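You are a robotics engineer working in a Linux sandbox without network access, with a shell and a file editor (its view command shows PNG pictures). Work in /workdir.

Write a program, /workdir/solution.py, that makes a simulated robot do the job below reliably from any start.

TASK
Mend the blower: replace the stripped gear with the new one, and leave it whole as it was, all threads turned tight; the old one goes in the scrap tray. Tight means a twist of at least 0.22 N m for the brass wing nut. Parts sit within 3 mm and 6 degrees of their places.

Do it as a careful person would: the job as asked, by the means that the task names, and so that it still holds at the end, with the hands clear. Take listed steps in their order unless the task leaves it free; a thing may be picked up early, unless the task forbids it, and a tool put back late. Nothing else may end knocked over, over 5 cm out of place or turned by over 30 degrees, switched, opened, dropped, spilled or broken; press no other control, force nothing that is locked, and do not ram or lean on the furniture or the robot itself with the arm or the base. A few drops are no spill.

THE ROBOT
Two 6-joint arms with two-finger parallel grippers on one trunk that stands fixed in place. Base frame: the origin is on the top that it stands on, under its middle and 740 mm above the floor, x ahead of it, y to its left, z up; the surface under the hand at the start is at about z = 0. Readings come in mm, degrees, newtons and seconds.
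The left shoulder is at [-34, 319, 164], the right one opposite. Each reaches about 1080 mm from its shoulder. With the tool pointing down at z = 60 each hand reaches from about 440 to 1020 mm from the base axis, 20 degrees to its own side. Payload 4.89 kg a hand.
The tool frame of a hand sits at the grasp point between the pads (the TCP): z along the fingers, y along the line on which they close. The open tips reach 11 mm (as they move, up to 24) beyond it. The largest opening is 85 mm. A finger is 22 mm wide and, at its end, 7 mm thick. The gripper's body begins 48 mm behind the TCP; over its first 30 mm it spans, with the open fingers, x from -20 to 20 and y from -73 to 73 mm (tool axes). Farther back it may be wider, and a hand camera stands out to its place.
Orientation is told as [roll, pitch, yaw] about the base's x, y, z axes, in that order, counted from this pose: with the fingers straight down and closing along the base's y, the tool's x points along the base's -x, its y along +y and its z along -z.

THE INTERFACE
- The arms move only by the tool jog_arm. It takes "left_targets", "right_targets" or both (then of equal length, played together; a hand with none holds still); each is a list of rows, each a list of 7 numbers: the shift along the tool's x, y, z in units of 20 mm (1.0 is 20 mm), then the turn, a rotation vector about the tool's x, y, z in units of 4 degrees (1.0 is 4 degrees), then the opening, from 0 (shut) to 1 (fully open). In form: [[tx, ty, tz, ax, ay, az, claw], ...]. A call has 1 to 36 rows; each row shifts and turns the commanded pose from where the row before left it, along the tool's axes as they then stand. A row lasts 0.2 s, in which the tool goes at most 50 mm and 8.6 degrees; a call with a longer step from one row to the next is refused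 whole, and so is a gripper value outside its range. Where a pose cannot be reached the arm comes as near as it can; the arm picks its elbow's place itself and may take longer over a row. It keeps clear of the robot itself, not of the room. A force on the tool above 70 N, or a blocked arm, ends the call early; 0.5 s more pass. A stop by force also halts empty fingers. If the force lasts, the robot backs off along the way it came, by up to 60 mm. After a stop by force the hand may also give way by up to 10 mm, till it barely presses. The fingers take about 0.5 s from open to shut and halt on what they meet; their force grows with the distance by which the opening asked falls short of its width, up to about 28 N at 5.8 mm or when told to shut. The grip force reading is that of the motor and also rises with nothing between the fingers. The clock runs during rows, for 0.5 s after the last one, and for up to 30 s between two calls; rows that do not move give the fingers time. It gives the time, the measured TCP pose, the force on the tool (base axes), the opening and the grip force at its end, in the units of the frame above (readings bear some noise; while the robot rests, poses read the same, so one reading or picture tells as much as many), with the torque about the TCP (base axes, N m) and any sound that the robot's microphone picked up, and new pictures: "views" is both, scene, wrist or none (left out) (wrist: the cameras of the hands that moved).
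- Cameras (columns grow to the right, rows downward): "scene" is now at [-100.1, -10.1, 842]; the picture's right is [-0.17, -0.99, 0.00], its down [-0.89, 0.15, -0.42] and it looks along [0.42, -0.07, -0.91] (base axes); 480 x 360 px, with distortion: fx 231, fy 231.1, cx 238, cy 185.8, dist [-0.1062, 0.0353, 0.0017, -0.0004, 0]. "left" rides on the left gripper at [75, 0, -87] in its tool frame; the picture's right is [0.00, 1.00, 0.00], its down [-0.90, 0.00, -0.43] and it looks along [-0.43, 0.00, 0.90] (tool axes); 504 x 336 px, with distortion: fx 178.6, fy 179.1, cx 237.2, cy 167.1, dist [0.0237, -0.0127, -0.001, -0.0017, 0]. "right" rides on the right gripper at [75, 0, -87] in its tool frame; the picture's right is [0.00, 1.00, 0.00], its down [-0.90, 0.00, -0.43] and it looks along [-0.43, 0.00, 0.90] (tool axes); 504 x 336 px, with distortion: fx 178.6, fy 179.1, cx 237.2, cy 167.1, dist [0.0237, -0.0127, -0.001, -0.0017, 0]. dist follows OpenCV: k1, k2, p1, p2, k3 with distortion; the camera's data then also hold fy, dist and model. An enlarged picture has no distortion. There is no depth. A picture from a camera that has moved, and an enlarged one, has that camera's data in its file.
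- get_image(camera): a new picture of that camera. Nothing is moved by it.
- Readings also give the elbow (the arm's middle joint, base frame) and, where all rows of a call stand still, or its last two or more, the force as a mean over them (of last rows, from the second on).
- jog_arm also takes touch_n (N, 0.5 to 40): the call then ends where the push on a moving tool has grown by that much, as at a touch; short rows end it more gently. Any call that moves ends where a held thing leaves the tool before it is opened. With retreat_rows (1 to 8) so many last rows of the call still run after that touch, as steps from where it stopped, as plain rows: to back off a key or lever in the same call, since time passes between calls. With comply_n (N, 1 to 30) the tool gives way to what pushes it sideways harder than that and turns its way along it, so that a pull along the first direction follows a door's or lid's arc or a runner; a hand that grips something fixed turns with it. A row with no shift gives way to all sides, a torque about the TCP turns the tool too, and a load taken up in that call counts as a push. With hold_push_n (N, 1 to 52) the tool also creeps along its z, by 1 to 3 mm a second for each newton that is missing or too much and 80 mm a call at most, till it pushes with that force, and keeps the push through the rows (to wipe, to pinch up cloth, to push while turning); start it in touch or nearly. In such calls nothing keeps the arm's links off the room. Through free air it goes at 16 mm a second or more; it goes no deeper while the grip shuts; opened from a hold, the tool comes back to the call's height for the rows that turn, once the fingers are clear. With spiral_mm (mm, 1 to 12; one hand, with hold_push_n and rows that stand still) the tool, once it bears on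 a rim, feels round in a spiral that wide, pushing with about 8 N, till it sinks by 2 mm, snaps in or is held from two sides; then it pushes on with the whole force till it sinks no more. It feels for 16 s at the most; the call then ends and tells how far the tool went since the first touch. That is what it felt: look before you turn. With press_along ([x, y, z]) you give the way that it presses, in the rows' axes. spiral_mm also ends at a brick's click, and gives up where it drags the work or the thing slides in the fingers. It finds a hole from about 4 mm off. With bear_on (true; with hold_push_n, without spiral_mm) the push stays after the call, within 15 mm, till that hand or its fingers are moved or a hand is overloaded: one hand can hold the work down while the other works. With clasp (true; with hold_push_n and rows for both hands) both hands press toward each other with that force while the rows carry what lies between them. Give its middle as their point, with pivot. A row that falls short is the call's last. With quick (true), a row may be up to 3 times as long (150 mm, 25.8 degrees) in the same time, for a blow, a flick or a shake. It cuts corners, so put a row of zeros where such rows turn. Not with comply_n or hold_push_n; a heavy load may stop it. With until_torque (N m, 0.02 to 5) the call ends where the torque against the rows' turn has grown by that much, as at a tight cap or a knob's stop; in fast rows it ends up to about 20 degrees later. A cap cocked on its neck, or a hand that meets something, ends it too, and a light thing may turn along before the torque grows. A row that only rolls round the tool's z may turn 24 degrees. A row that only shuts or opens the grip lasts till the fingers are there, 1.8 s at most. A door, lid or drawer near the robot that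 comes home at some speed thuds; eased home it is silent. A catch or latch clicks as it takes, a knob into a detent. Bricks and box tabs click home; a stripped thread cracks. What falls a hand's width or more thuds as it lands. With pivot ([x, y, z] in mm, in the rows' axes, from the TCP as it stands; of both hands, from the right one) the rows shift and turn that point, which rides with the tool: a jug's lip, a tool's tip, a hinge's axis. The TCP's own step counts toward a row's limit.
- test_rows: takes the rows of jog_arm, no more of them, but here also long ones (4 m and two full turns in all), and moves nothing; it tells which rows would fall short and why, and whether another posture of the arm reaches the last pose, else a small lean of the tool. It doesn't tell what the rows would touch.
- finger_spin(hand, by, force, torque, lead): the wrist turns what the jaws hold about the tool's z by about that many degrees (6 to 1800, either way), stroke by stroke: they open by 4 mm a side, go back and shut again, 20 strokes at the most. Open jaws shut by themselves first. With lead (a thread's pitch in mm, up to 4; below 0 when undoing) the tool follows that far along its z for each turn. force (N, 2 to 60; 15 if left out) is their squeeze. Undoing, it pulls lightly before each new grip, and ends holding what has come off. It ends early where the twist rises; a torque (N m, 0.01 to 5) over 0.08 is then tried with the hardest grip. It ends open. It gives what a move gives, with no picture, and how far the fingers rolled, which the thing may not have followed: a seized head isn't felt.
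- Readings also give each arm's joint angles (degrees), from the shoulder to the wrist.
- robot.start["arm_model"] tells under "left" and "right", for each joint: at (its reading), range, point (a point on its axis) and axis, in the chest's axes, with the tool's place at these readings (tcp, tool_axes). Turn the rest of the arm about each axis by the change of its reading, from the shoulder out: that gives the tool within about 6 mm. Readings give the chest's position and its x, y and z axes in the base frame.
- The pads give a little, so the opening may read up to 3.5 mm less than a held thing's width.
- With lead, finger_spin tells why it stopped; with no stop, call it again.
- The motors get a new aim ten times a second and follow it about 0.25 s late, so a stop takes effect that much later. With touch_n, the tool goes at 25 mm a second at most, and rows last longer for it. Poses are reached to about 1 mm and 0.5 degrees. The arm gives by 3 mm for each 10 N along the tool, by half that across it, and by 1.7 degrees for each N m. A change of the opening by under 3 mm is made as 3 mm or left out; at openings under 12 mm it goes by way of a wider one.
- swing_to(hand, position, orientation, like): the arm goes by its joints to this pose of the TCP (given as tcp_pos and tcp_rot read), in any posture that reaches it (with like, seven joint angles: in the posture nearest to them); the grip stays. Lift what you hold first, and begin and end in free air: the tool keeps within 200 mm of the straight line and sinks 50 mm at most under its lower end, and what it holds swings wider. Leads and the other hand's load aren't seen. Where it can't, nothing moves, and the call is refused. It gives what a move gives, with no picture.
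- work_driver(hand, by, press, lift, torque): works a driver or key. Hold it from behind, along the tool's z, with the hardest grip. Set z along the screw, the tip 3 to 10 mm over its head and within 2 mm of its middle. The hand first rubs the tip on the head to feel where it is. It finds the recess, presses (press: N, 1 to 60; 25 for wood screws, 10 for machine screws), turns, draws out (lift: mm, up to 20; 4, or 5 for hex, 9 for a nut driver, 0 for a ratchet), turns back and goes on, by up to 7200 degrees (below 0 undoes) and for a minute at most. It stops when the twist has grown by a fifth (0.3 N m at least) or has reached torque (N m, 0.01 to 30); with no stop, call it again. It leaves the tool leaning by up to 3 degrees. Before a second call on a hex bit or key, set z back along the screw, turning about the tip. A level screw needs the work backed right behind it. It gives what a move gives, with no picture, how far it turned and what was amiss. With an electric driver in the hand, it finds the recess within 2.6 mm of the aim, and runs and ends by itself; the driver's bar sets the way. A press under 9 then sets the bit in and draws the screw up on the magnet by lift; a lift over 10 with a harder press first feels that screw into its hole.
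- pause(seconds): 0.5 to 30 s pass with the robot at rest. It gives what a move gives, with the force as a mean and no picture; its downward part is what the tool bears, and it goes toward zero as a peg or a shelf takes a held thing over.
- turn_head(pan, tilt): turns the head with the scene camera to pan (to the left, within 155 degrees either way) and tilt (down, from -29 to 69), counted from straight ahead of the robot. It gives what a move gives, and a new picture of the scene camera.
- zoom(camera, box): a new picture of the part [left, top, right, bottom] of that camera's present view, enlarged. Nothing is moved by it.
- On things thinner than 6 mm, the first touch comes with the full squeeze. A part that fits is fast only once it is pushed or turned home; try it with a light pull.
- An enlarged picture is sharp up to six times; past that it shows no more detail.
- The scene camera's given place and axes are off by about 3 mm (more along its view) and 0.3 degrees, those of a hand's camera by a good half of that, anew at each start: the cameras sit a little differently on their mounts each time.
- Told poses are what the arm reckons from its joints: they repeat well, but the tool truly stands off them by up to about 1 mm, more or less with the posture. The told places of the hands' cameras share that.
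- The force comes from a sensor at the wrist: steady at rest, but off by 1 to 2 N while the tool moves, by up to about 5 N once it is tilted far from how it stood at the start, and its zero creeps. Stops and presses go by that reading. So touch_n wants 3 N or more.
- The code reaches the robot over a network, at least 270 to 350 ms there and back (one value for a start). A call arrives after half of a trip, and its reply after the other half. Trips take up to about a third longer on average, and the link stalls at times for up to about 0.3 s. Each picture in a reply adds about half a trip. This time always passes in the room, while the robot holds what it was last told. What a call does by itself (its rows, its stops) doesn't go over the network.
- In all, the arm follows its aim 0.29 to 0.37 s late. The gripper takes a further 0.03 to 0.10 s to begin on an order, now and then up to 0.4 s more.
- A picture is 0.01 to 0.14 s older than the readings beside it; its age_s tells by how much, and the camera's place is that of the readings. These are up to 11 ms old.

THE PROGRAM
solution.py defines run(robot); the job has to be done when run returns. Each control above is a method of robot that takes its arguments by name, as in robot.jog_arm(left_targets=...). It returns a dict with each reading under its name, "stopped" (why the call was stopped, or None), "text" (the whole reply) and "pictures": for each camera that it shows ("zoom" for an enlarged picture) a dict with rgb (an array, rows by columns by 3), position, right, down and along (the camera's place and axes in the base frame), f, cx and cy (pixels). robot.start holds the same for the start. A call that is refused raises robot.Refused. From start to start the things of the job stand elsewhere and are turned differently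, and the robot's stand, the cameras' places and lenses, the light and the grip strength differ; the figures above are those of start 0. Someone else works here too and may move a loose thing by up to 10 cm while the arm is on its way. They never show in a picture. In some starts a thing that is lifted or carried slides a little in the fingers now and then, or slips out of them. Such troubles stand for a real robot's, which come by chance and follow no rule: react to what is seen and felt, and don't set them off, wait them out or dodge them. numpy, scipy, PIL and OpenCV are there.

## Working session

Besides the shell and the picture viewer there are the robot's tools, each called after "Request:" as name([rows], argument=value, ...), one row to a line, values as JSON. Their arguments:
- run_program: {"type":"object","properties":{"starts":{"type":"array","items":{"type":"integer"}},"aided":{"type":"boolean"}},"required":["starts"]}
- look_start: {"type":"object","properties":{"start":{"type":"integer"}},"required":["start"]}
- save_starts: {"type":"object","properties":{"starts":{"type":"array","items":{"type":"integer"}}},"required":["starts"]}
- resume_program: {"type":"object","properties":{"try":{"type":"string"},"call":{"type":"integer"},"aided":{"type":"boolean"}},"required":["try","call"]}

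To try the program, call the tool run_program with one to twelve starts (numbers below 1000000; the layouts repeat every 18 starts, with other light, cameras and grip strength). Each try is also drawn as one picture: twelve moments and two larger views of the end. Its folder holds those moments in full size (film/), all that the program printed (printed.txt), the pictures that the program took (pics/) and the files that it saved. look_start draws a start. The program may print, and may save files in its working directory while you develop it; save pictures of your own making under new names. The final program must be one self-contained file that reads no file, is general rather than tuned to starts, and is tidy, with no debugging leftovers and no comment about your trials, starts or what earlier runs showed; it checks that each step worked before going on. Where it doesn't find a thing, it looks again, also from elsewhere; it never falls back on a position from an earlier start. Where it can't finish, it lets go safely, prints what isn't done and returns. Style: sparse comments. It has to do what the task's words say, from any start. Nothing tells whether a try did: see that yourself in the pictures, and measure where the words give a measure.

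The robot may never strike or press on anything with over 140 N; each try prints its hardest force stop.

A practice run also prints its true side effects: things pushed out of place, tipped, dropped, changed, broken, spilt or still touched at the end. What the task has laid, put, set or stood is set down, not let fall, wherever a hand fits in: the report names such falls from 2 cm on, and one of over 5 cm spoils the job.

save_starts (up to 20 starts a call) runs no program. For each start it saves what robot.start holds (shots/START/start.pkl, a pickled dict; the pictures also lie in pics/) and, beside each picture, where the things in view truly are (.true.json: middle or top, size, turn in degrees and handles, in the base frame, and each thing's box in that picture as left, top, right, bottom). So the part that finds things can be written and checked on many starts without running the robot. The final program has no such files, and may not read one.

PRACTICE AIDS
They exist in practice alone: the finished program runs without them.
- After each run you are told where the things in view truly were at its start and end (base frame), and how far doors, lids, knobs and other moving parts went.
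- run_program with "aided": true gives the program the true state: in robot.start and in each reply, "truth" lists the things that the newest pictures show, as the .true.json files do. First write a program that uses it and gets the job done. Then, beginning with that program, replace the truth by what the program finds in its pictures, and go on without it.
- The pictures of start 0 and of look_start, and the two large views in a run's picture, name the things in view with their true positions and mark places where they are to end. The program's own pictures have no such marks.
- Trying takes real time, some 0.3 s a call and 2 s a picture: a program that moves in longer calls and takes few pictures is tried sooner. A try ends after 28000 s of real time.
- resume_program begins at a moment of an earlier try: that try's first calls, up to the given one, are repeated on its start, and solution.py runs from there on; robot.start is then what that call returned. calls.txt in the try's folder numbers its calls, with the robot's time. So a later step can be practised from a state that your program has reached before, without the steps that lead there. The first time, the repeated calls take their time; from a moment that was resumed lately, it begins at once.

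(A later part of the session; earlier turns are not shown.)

```bash
cd /workdir && cat src/i_*.py; cat dev/lib.py dev/state.py dev/harness.py dev/build.py dev/x_drop.py dev/drops.py dev/t_plan.py
```

```text
# ---------------------------------------------------------------- handling the parts

HOVER = 85.0


class Handling(Bench):
    def strain(self, arm, part, pose, grasp, touched):
        """How ill it suits the arm to grip the part there, and to rise with it."""
        tool = pose @ grasp
        slant = 0.0
        if self.blower in touched and part is not self.nut:
            slant = abs(wrap(yaw_of(inv(self.blower.pose) @ tool), 180))
        if slant > 25:
            return np.inf
        poses = [tool, raised(tool, HOVER)]
        if self.blower in touched and part is self.nut:
            poses += [arm.pose([*arm.polar(tool)[:5], roll]) for roll in (-110, -55, 0, 55, 110)]
        load = NO_LOAD if pose is part.pose else carried(inv(grasp), part.balls)
        return slant / 2 + max(self.space.strain(arm, T, part.opening, load, part, touched) for T in poses)

    def round_about(self, thing):
        """What the fingers may come close to at that thing."""
        return [self.blower, *self.blower.parts] if thing is self.blower or thing in self.blower.parts else [thing]

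    def goals(self, part, target):
        if target is self.blower:
            return part.alike(self.blower.pose @ part.seat)
        return [self.tray.pose @ frame(x, 0, 4, yaw) for x in (0, -22, 22) for yaw in range(0, 360, 40)]

    def choose(self, part, target=None):
        """The arm and grasp that serve best to take the part and bring it to the target."""
        best, choice = np.inf, None
        upright = part is self.nut and part in self.blower.parts
        for lean, arm in itertools.product([0] if upright else [0, 8, -8, 15, -15, 22, -22], self.arms):
            extra = 4 * abs(lean) + 25 * (arm is not self.arm) + 15 * (not arm.calibrated)
            for turn in part.turns:
                grasp = part.grasp(turn, lean)
                cost = extra + self.strain(arm, part, part.pose, grasp, self.round_about(part)) if extra < best else best
                if cost < best and target:
                    cost += min(self.strain(arm, part, goal, grasp, self.round_about(target))
                                for goal in self.goals(part, target))
                if cost < best:
                    best, choice = cost, (arm, grasp)
                    said = arm.name, turn, lean, round(cost)  #dbg
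        print('choose', part.name, target and target.name, choice and said)  #dbg
        if not choice and not target:
            raise Stuck(f'the {part.name} is out of reach')
        return choice

    def take_hold(self, part, arm, grasp):
        """Close the fingers on the part, looking at it on the way."""
        seated = part in self.blower.parts
        base = self.blower if seated else part
        self.use(arm)
        if not arm.calibrated:
            self.calibrate(base)
        arm.opening = part.opening
        self.space.go(arm, raised(part.pose @ grasp, HOVER))
        self.sight(base, 25)
        if seated and part is self.crank:
            turn = yaw_of(self.sight_on_blower(part, 10))
            part.seat = frame(*part.seat[:3, 3], turn)
            self.new.seat = frame(*self.new.seat[:3, 3], -GEARING * turn)
        if seated and part is self.nut:
            local = self.sight_on_blower(part, 90)
            self.blower.parts[part] = frame(z=local[2, 3], yaw=yaw_of(local))
            self.blower.update()
            grasp = min((part.grasp(turn) for turn in part.turns), key=lambda g: abs(arm.polar(part.pose @ g)[5]))
        above = 25 if seated else part.boxes[0, 5]
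        arm.settle(raised(part.pose @ grasp, HOVER))
        if arm.creep(above - HOVER, 8, gently=0):
            raise Gone(base)
        if not seated:
            self.sight(part)
        arm.settle(raised(part.pose @ grasp, above))
        if arm.creep((part.pose @ grasp - arm.at)[2, 3], 6, gently=6):
            raise Gone(base)
        arm.settle(part.pose @ grasp)
        arm.idle_twist = arm.reading('moment')[2]
        arm.grip(0)
        print('  gripped', part.name, arm.gap, arm.reading('ft_force'), arm.reading('moment'), step_between(part.pose @ grasp, arm.at))  #dbg
        if abs(arm.gap - part.width) > 2:
            raise Gone(base)
        arm.held, arm.hold = part, inv(grasp)

    def lift(self):
        """Draw the part off the blower or up from the table."""
        arm, part = self.arm, self.held
        drawn = 0.0
        if part in self.blower.parts:
            drawn = part.draw + 4
            if arm.creep(drawn, 15, gently=0):
                raise Stuck(f'the {part.name} does not come off')
            del self.blower.parts[part]
            self.blower.update()
        arm.move(raised(arm.at, HOVER - drawn))
        self.sight_held()

    def lower(self, goal, gently=20):
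        """Go straight down till the load bears; tells how far it then is above the goal."""
        if not self.arm.creep(goal[2, 3] - 8 - self.arm.at[2, 3], 6, gently):
            raise Stuck(f'nothing bears the {self.held.name}')
        return self.arm.at[2, 3] - goal[2, 3]

    def let_go(self):
        arm, part = self.arm, self.held
        self.place(part, arm.at @ arm.hold)
        arm.grip(max(part.opening, min(arm.gap + 10, 85)))
        arm.held = None
        arm.move(raised(arm.at, HOVER))

    def lay_down(self, shared=False, blind=False):
        """Lay the part on a free place. Blind, it isn't known how it sits in the fingers."""
        arm, part = self.arm, self.held
        for spot in itertools.islice(self.space.free_spots(arm, part, shared), 12):
            poses = [frame(*spot, 0, yaw) @ frame(*-part.middle[:2]) @ part.rest for yaw in range(0, 360, 30)]
            costs = [self.strain(arm, part, pose, inv(arm.hold), []) for pose in poses]
            if min(costs) == np.inf:
                continue
            pose = poses[np.argmin(costs)]
            self.space.go(arm, raised(pose @ inv(arm.hold), HOVER))
            if not blind:
                self.sight_held()
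                arm.settle(raised(pose @ inv(arm.hold), HOVER))
            short = self.lower(pose @ inv(arm.hold))
            print('  laid', part.name, round(short, 1))  #dbg
            if short < 5 or blind:
                self.let_go()
                part.pose = pose
                return self.sight(part, 25)
            arm.move(raised(arm.at, HOVER - short))
        raise Stuck(f'no room on the table for the {part.name}')

    def bring(self, target):
        """Carry the part over the target and look at both. Gives the pose where the part is to go."""
        arm, part = self.arm, self.held
        costs = [self.strain(arm, part, goal, inv(arm.hold), self.round_about(target)) for goal in self.goals(part, target)]
        if min(costs) == np.inf:
            raise Stuck(f'the {target.name} is out of reach')

        def over():
            return raised(self.goals(part, target)[np.argmin(costs)] @ inv(arm.hold), HOVER)

        if part is self.cover:
            # From straight above, the cover would hide the blower.
            asides = [over() @ frame(y=y) for y in (-125, 125)]
            strains = [self.space.strain(arm, T, part.width, arm.load, part) for T in asides]
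            if min(strains) < np.inf:
                self.space.go(arm, asides[np.argmin(strains)])
                self.sight(target, 25)
        self.space.go(arm, over())
        self.sight_held()
        if part is not self.cover:
            self.sight(target, 25)
        arm.settle(over())
        return self.goals(part, target)[np.argmin(costs)]

    def push(self, rows=None, **options):
        arm = self.arm
        arm.jog(rows or [arm.row()] * 3, hold_push_n=8, press_along=(-arm.at[2, :3]).tolist(), **options)
        print('  push', len(rows or []), options, arm.reading('ft_force'), self.link.readings['stopped'])  #dbg

    def rock(self):
        """Turn the part to and fro under a light push, so that teeth or flats can drop in."""
        arm = self.arm
        turn = np.r_[0, 0, 0, arm.at[2, :3] * (0.5 if self.held is self.cover else 2.5)]
        self.push([arm.row(turn * way) for way in [1] * 4 + [-1] * 8 + [1] * 6 + [-1] * 2])

    def feel(self):
        """Feel round for the hole."""
        self.push(spiral_mm=3)

    def slide_on(self, pose):
        """Slide the part down onto the blower, to that pose."""
        arm, part = self.arm, self.held
        goal = pose @ inv(arm.hold)
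        if arm.creep(part.draw + 5 - HOVER, 6, gently=0):
            raise Stuck(f'the {part.name} met something over the blower')
        arm.settle(raised(goal, part.draw + 5))
        for remedy in (self.push, self.feel, self.rock, self.feel, self.rock, None):
            short = self.lower(goal, gently=HOVER)
            print('  lowered', part.name, round(short, 2), arm.reading('ft_force'), arm.reading('moment'), step_between(goal, arm.at))  #dbg
            if -4 < short < 3:
                self.blower.parts[part] = inv(self.blower.pose) @ pose
                return self.let_go()
            if short < 0 or not remedy:
                raise Stuck(f'the {part.name} does not go on')
            remedy()


# ---------------------------------------------------------------- the wing nut

PITCH, FORK, TIGHT = 1.25, 21.0, 0.3


class Threading(Handling):
    def roll_rows(self, by, pace=22.5):
        count = int(np.ceil(abs(by) / pace))
        return [self.arm.row([0, 0, 0, 0, 0, by / count]) for _ in range(count)]

    def stroke_left(self, way):
        """How far the hand may still roll clockwise (way 1) or the other way (-1)."""
        return 90 - way * self.arm.side * self.arm.polar(self.arm.at)[5]

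    def stroke(self, by, pace, **options):
        """Turn the nut, following the thread; tells whether that ended early."""
        arm = self.arm
        rows = self.roll_rows(by, pace)
        rows.insert(len(rows) // 2, arm.row([0, 0, PITCH * by / 360, 0, 0, 0]))
        stopped = arm.jog(rows + [arm.row()], **options)
        print('  stroke', round(by), arm.reading('ft_force'), arm.reading('moment'), arm.at[:3, 3], arm.gap, stopped)  #dbg
        if abs(arm.gap - self.nut.width) > 2:
            raise Stuck('the wing nut has turned in the fingers')
        return bool(stopped)

    def reset_fingers(self, roll, opening):
        """Let go of the nut, roll the hand and close it again to that opening."""
        arm = self.arm
        arm.opening = self.nut.opening
        rows = [arm.row(), *self.roll_rows(roll), arm.row()]
        arm.opening = opening
        if arm.jog(rows + [arm.row()]) or abs(arm.gap - (opening or self.nut.width)) > 3:
            raise Stuck('the wing nut was missed')

    def threaded(self):
        """Whether the nut holds against a light pull."""
        arm = self.arm
        before = arm.rest()
        arm.jog([arm.row([0, 0, -2.5, 0, 0, 0])] + [arm.row()] * 4)
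        pull = (before - arm.reading('ft_force'))[2]
        print('  pull', before, round(pull, 1), arm.at[:3, 3])  #dbg
        arm.jog([arm.row([0, 0, 2.5, 0, 0, 0]), arm.row()])
        return pull > 2.8

    def nut_height(self):
        return (inv(self.blower.pose) @ self.arm.at @ self.arm.hold)[2, 3]

    def unscrew(self):
        pace = 6.0
        for _ in range(22):
            if self.stroke_left(-1) > 5:
                self.stroke(-self.stroke_left(-1), pace)
                pace = 22.5
            if self.nut_height() > self.nut.seat[2, 3] - 1.2 and not self.threaded():
                return
            self.reset_fingers(180, 0)
        raise Stuck('the wing nut does not come off')

    def run_down(self):
        """Turn the nut down, slowly on the last turns; tells whether the twist rose."""
        self.arm.jog([self.arm.row([0, 0, 0.6, 0, 0, 0])])
        while self.nut_height() > NUT_DOWN - 3:
            pace = 22.5 if self.nut_height() > NUT_DOWN + 1.5 else 7.5
            if self.stroke_left(1) > 5 and self.stroke(self.stroke_left(1), pace, until_torque=0.12):
                return True
            self.reset_fingers(-180, 0)
        return False

    def tighten(self):
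        """Lay the fingers across the wings, where they can't slide off, and turn till the twist stays over the mark."""
        arm, twists = self.arm, [0.0]
        self.reset_fingers(-65 if self.stroke_left(-1) > 45 else 115, FORK)
        while min(twists[-2:]) < TIGHT:
            if len(twists) > 30:
                raise Stuck('the wing nut does not get tight')
            arm.jog(self.roll_rows(3.5 if twists[-1] < TIGHT / 2 else 2) + [arm.row()] * 3)
            twists.append(arm.reading('moment')[2] - arm.idle_twist)
            print('   twist', round(arm.polar(arm.at)[5], 1), arm.reading('ft_force'), arm.reading('moment'), arm.gap, self.link.readings['stopped'])  #dbg
        print('  twists', np.array(twists), arm.idle_twist, arm.gap)  #dbg


# ---------------------------------------------------------------- the job

class Job(Threading):
    def pick(self, part, target=None):
        if self.held is part:
            return
        choice = self.choose(part, target)
        if not choice:
            self.pick(part)
            self.lay_down(shared=True)
            choice = self.choose(part, target) or self.choose(part)
        self.take_hold(part, *choice)
        if part is self.nut and part in self.blower.parts:
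            self.unscrew()
        self.lift()

    def put_aside(self, part):
        if part in self.blower.parts or self.held is part:
            self.pick(part)
            self.lay_down()

    def scrap(self, part):
        if self.held is not part and np.all(np.abs((inv(self.tray.pose) @ part.pose)[:3, 3]) < [50, 35, 10]):
            return
        self.pick(part, self.tray)
        pose = self.bring(self.tray)
        short = self.lower(pose @ inv(self.arm.hold))
        print('  in tray', round(short, 1))  #dbg
        if short > 6:
            raise Stuck(f'the {part.name} is not on the floor of the tray')
        self.let_go()
        self.sight(self.tray)

    def sits(self, part):
        """Whether the part is seen in its place on the blower."""
        self.sight(self.blower, 10)
        local = self.sight_on_blower(part)
        return norm((local - part.seat)[:3, 3]) < 2.5 and tilt_of(local) < 5.5

    def put_on(self, part):
        if part in self.blower.parts:
            self.put_aside(part)
        self.pick(part, self.blower)
        self.slide_on(self.bring(self.blower))
        if not self.sits(part):
            raise Stuck(f'the {part.name} does not sit in its place')

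    def screw_on(self, nut):
        if nut not in self.blower.parts:
            self.put_on(nut)
        self.take_hold(nut, *self.choose(nut))
        bears = self.run_down()
        if bears:
            self.tighten()
        self.blower.parts[nut] = frame(z=NUT_DOWN)
        self.let_go()
        self.sight(self.blower, 10)
        if self.sight_on_blower(nut, 90)[2, 3] > NUT_DOWN + 2.5:
            self.put_aside(nut)
            raise Stuck('the wing nut did not go down the thread')
        if not bears:
            raise Stuck('the wing nut is not tight yet')

    def free_hand(self):
        """Get the hand up and clear. A part that is still on the blower is left there."""
        arm, part = self.arm, self.held
        if part in self.blower.parts and part is not self.nut and arm.gap > 3:
            arm.creep(-part.draw - 8, 4, gently=part.draw + 8)
        if not part or part in self.blower.parts or arm.gap < 3:
            arm.held = None
            arm.grip(arm.opening or min(85.0, arm.gap + 10))
        if arm.at[2, 3] < 230:
            arm.creep(min(HOVER, 240 - arm.at[2, 3]), 25, gently=0)

    def recover(self, trouble):
        """Come back to a state in which the place of every thing is known."""
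        part = self.held
        if self.arm:
            last = self.arm.at @ self.arm.hold if part else None
            self.free_hand()
        if part and not self.held and part not in self.blower.parts:
            part.pose = frame(*last[:2, 3], 0, yaw_of(last))
            self.find(part)
        elif isinstance(trouble, Gone):
            self.blower.parts.pop(trouble.thing, None)
            self.blower.update()
            self.find(trouble.thing)
        elif self.held:
            self.lay_down(blind=True)

    def attempt(self, step, part):
        trouble = None
        for _ in range(6):
            try:
                if trouble:
                    self.recover(trouble)
                return step(part)
            except Stuck as again:
                print(f'Trouble: {again}.')
                trouble = again
        raise trouble

    def steps(self):
        return [('take off the crank', self.put_aside, self.crank), ('take off the wing nut', self.put_aside, self.nut),
                ('take off the cover', self.put_aside, self.cover), ('scrap the stripped gear', self.scrap, self.old),
                ('put on the new gear', self.put_on, self.new), ('put on the cover', self.put_on, self.cover),
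                ('tighten the wing nut', self.screw_on, self.nut), ('put on the crank', self.put_on, self.crank)]

    def withdraw(self):
        """Set down whatever is held, and park."""
        if self.arm and self.held:
            self.free_hand()
        if self.held:
            try:
                self.lay_down(blind=True)
            except Stuck:
                if self.held:
                    self.arm.creep(-self.arm.at[2, 3], 4)
                    self.let_go()
        self.use(None)


def run(robot):
    job = Job(robot)
    steps = job.steps()
    try:
        job.survey()
        while steps:
            job.attempt(*steps[0][1:])
            del steps[0]
        print('The blower is mended.')
    except Stuck as trouble:
        print(f'Giving up, as {trouble}. Not done: {", ".join(step[0] for step in steps)}.')
    try:
        job.withdraw()
    except Stuck as trouble:
        print(f'The hands are not parked, as {trouble}.')
import glob, pickle, json, sys, time
for _f in sorted(glob.glob('/workdir/src/*.py')): exec(compile(open(_f).read(), _f, 'exec'))
def load(f): return pickle.load(open(f,'rb'))
def truths(i):
    T={}
    for f in glob.glob(f'/workdir/shots/{i}/pics/*.true.json'):
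        for t in json.load(open(f))['things']: T[t['name']]=t
    return T
def sheet(ims,cols,out='/tmp/m.png'):
    ims=[i if i.ndim==3 else np.dstack([i]*3) for i in ims]
    h=max(i.shape[0] for i in ims); w=max(i.shape[1] for i in ims)
    W=np.zeros((h*((len(ims)+cols-1)//cols),w*cols,3),np.uint8)
    for k,i in enumerate(ims): W[h*(k//cols):h*(k//cols)+i.shape[0],w*(k%cols):w*(k%cols)+i.shape[1]]=i
    cv2.imwrite(out,W)
def overlay(p,items,up=1,gamma=0.65):
    im=cv2.resize((255*(p.rgb/max(np.percentile(p.rgb,99.5),1)).clip(0,1)**gamma).astype(np.uint8)[...,::-1],None,fx=up,fy=up,interpolation=cv2.INTER_CUBIC)
    for shape,T in items:
        _,uv,_=p.trace(shape,T,700)
        for u,v in (uv+0.5)*up-0.5: cv2.circle(im,(int(round(u)),int(round(v))),1 if up>1 else 0,(255,0,255),-1)
    return im
def label(im,t):
    im=np.ascontiguousarray(im); cv2.putText(im,t,(4,16),0,0.5,(0,255,255),1); return im
def loadlog(d):
    log=load(d if d.endswith('.pkl') else f'/workdir/runs/{d}/log.pkl')
    for _,_,r in log:
        if isinstance(r,dict):
            for p in (r.get('pictures') or {}).values():
                if 'png' in p: p['rgb']=cv2.imdecode(np.frombuffer(p.pop('png'),np.uint8),1)
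    return log
np.set_printoptions(precision=2, suppress=True, linewidth=200)
def sightings(pattern='*'):
    for f in sorted(glob.glob(f'/workdir/dev/h/{pattern}.pkl')):
        recs=load(f)
        for r in recs:
            r['run']=f.split('/')[-1][:-4]; sc=Shape(); sc.solids=r['solids']; r['pic']=Picture(r['data'],r['mount'],sc)
        yield from recs
def part_named(n): return {'cover':make_cover,'wing nut':make_nut,'crank':make_crank}.get(n,lambda:make_gear(n,'gold' if 'new' in n else 'brown',.5 if 'new' in n else .35))()
def blower_of(r): return Blower({part_named(n):l for n,l in r['parts'].items()})
"""state(run, n): replay a run with its own solution.py until call n+1 would be made; gives (namespace, job)."""
import os, io, contextlib, numpy as np
class Halt(BaseException): pass
def state(d, n, hook=None):
    os.makedirs('/tmp/h',exist_ok=True); cwd=os.getcwd(); os.chdir('/tmp/h')
    src=open(f'/workdir/runs/{d}/solution.py').read()
    G={}; exec(src,G); G['REPLAY']=(f'/workdir/runs/{d}/log.pkl',n)
    box={}
    init=G['Job'].__init__
    def init2(self,r): init(self,r); box['job']=self
    G['Job'].__init__=init2
    if hook: hook(G,box)
    class R:
        class Refused(Exception): pass
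        start=None
        def __getattr__(s,k): raise Halt()
    G['_pk']=type('P',(),dict(load=staticmethod(__import__('pickle').load),dump=staticmethod(lambda *a:None)))
    try:
        with contextlib.redirect_stdout(io.StringIO()): G['run'](R())
    except Halt: pass
    os.chdir(cwd)
    return G, box['job']


# ================= dev harness
import pickle as _pk, time as _time, os as _os, traceback as _tb
_real_run = run
class _Rec:
    def __init__(s, robot):
        s.robot, s.Refused, s.log, s.past, s.n = robot, robot.Refused, [], [], 0
        s.start = robot.start
        if REPLAY:
            old = _inflate(_pk.load(open(REPLAY[0], 'rb'))); s.start = old[0][2]; s.past = old[1:REPLAY[1] + 1]
        s.log.append(('start', {}, s.start))
    def __getattr__(s, name):
        def call(**k):
            s.n += 1
            if s.past:
                n0, k0, r = s.past.pop(0)
                assert n0 == name, ('replay diverged', s.n, n0, name)
                s.log.append((n0, k0, r))
            else:
                try: r = getattr(s.robot, name)(**k)
                except s.Refused as e: r = e
                s.log.append((name, k, r if isinstance(r, dict) else str(r)))
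            if not isinstance(r, dict): raise s.Refused(str(r))
            return r
        return call
import builtins as _b
_rec = None
def print(*a, **k):
    t = next((e[2]['time'] for e in _rec.log[::-1] if isinstance(e[2], dict) and 'time' in e[2]), 0) if _rec else 0
    head = f'[{_rec.n if _rec else 0} {t:.0f}s]'
    with open('dbg.txt', 'a') as f: _b.print(head, *a, file=f)
    if str(a[0])[:4] in ('Trou', 'Givi', 'The ', 'real'): _b.print(head, *a, **k)
def run(robot):
    global _rec
    np.set_printoptions(precision=2, suppress=True, linewidth=200)
    _rec = _Rec(robot); t0 = _time.time()
    try: _real_run(_rec)
    except Exception: print('Trouble BUG', _tb.format_exc())
    finally:
        for _, _, r in _rec.log:
            if isinstance(r, dict):
                for p in (r.get('pictures') or {}).values():
                    if isinstance(p.get('rgb'), np.ndarray): p['png'] = cv2.imencode('.png', p.pop('rgb'))[1].tobytes()
        _pk.dump(_rec.log, open('log.pkl', 'wb'))
        print('real', round(_time.time() - t0), 'cpu', round(_time.process_time()))
def _inflate(log):
    for _, _, r in log:
        if isinstance(r, dict):
            for p in (r.get('pictures') or {}).values():
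                if 'png' in p: p['rgb'] = cv2.imdecode(np.frombuffer(p.pop('png'), np.uint8), 1)
    return log
"""build.py [final | dev] [extra.py] [log.pkl N]"""
import glob, sys, re
a=sys.argv[1:]
src=''.join(open(f).read() for f in sorted(glob.glob('/workdir/src/*.py')))
if a[0]=='final':
    src=''.join(l for l in src.splitlines(True) if not l.rstrip().endswith('#dbg'))
else:
    rest=a[1:]
    if rest and rest[0].endswith('.py'): src+='\n\n'+open(rest.pop(0)).read()
    src+='\nREPLAY = %r\n'%((rest[0],int(rest[1])) if rest else None,)+open('/workdir/dev/harness.py').read()
open('/workdir/solution.py','w').write(src)
compile(src,'solution.py','exec'); print(len(src.splitlines()),'lines')
def run(robot):
    import pickle
    job = Job(robot)
    rng = np.random.default_rng(int(abs(robot.start['pictures']['scene']['rgb'].astype(np.int64).sum())) % 100000)
    recs = []
    def truth(reply, part):
        for t in reply.get('truth', []):
            if part.name in t['name']: return t
    def drop(part):
        arm = job.arm
        at = arm.at
        kind = rng.random()
        if kind < 0.5:
            T = frame(*rng.normal(0, 2.0, 2), rng.uniform(-8 if part.draw > 50 else -45, 10)) @ at
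        else:
            a = rng.uniform(0, 2 * np.pi); r = rng.uniform(10, 90)
            T = frame(r * np.cos(a), r * np.sin(a), rng.uniform(0, 30)) @ at
        job.space.go(arm, T)
        last = arm.at @ arm.hold
        arm.held = None
        arm.grip(part.width + 6)
        part.pose = None
        arm.move(raised(arm.at, max(5, 240 - arm.at[2, 3])))
        rec = dict(name=part.name, last=last, arm=arm.name, mount=arm.camera.mount.copy(), views=[],
                   things={t.name: t.pose for t in job.things}, parts={p.name: l for p, l in job.blower.parts.items()})
        centre = apply(last, part.middle)[:2]
        whole = job.from_above(centre)
        t = truth(job.link.readings, part) or truth(robot.log[-1][2], part)
        arm = job.arm
        area = np.vstack([ring(128 + part.radius, z, *centre, n=8) for z in (0, 20)])
        p = arm.look(area, 0, Shape()); rec['views'].append((robot.n, arm.at, arm.gap))
        t = truth(robot.log[-1][2], part) or t
        rec['truth'] = t
        print('Trouble drop', part.name, np.round((inv(job.blower.pose) @ last)[:3, 3]), '->', t and np.round(apply(inv(job.blower.pose), t.get('centre') or t.get('top'))))
        if t:
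            c = np.array(t.get('centre') or t.get('top'), float)
            for roll in (-80, 80):
                pose = job.space.vantage(arm, c, 200, roll)
                if pose is not None:
                    job.space.go(arm, pose)
                    p = arm.look(np.vstack([ring(part.radius + 30, c[2] + z, *c[:2], n=8) for z in (-15, 15)]), 0, Shape())
                    rec['views'].append((robot.n, arm.at, arm.gap))
            part.pose = frame(*c, t.get('yaw', 0)) @ frame(*-part.middle)
        recs.append(rec); pickle.dump(recs, open('drops.pkl', 'wb'))
    try:
        job.survey()
        for part in (job.crank, job.nut, job.cover, job.old, job.new):
            job.pick(part, job.blower if part is job.new else None)
            if part is job.cover and rng.random() < 0.6:
                job.lay_down(); continue
            if part is job.new: job.bring(job.blower)
            drop(part)
    except Stuck as e:
        print('Giving up', e)
from lib import *
import os
def drops(want='',pat='017_*'):
    for d in sorted(glob.glob('/workdir/runs/'+pat)):
        if not os.path.exists(d+'/drops.pkl'): continue
        L=None
        for rec in load(d+'/drops.pkl'):
            if want in rec['name']:
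                L=L or loadlog(d+'/log.pkl'); rec['L']=L; rec['run']=d.split('/')[-1]
                yield rec
from lib import *
LAY=load('lay.pkl')
L=loadlog('011_start54')
class R:
    Refused=Exception
    start=L[0][2]
import io,contextlib
for i in range(18):
    T=LAY[i]; J=Job(R); J.link.readings=L[5][2]
    for a in J.arms: J.space.note_parked(a)
    J.place(J.blower,frame(*T['brass wing nut']['centre'][:2],0,T['brass wing nut']['yaw']))
    J.new.pose=frame(*T['new gear']['centre'][:2],0,T['new gear']['yaw'])
    t=T['scrap tray']; J.tray.pose=frame(*(t.get('top') or t['centre'])[:2],0,t['yaw'])
    t=T['leaflet']; J.leaflet.pose=frame(*t['centre'][:2],0,t['yaw']+90)@frame(-96.5)
    t0=time.time(); f=io.StringIO()
    with contextlib.redirect_stdout(f):
        for part,tg in ((J.crank,None),(J.nut,None),(J.cover,None),(J.old,J.tray),(J.new,J.blower)):
            c=J.choose(part,tg)
            if c: J.arm=c[0]; c[0].calibrated=True
            else: J.choose(part,None)
            if part in J.blower.parts: del J.blower.parts[part]; part.pose=None; J.blower.update()
    print(i,f.getvalue().replace('choose ','').replace(' None (',' (').replace('\n',' | ').replace("'",''),round(time.time()-t0,1))
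```

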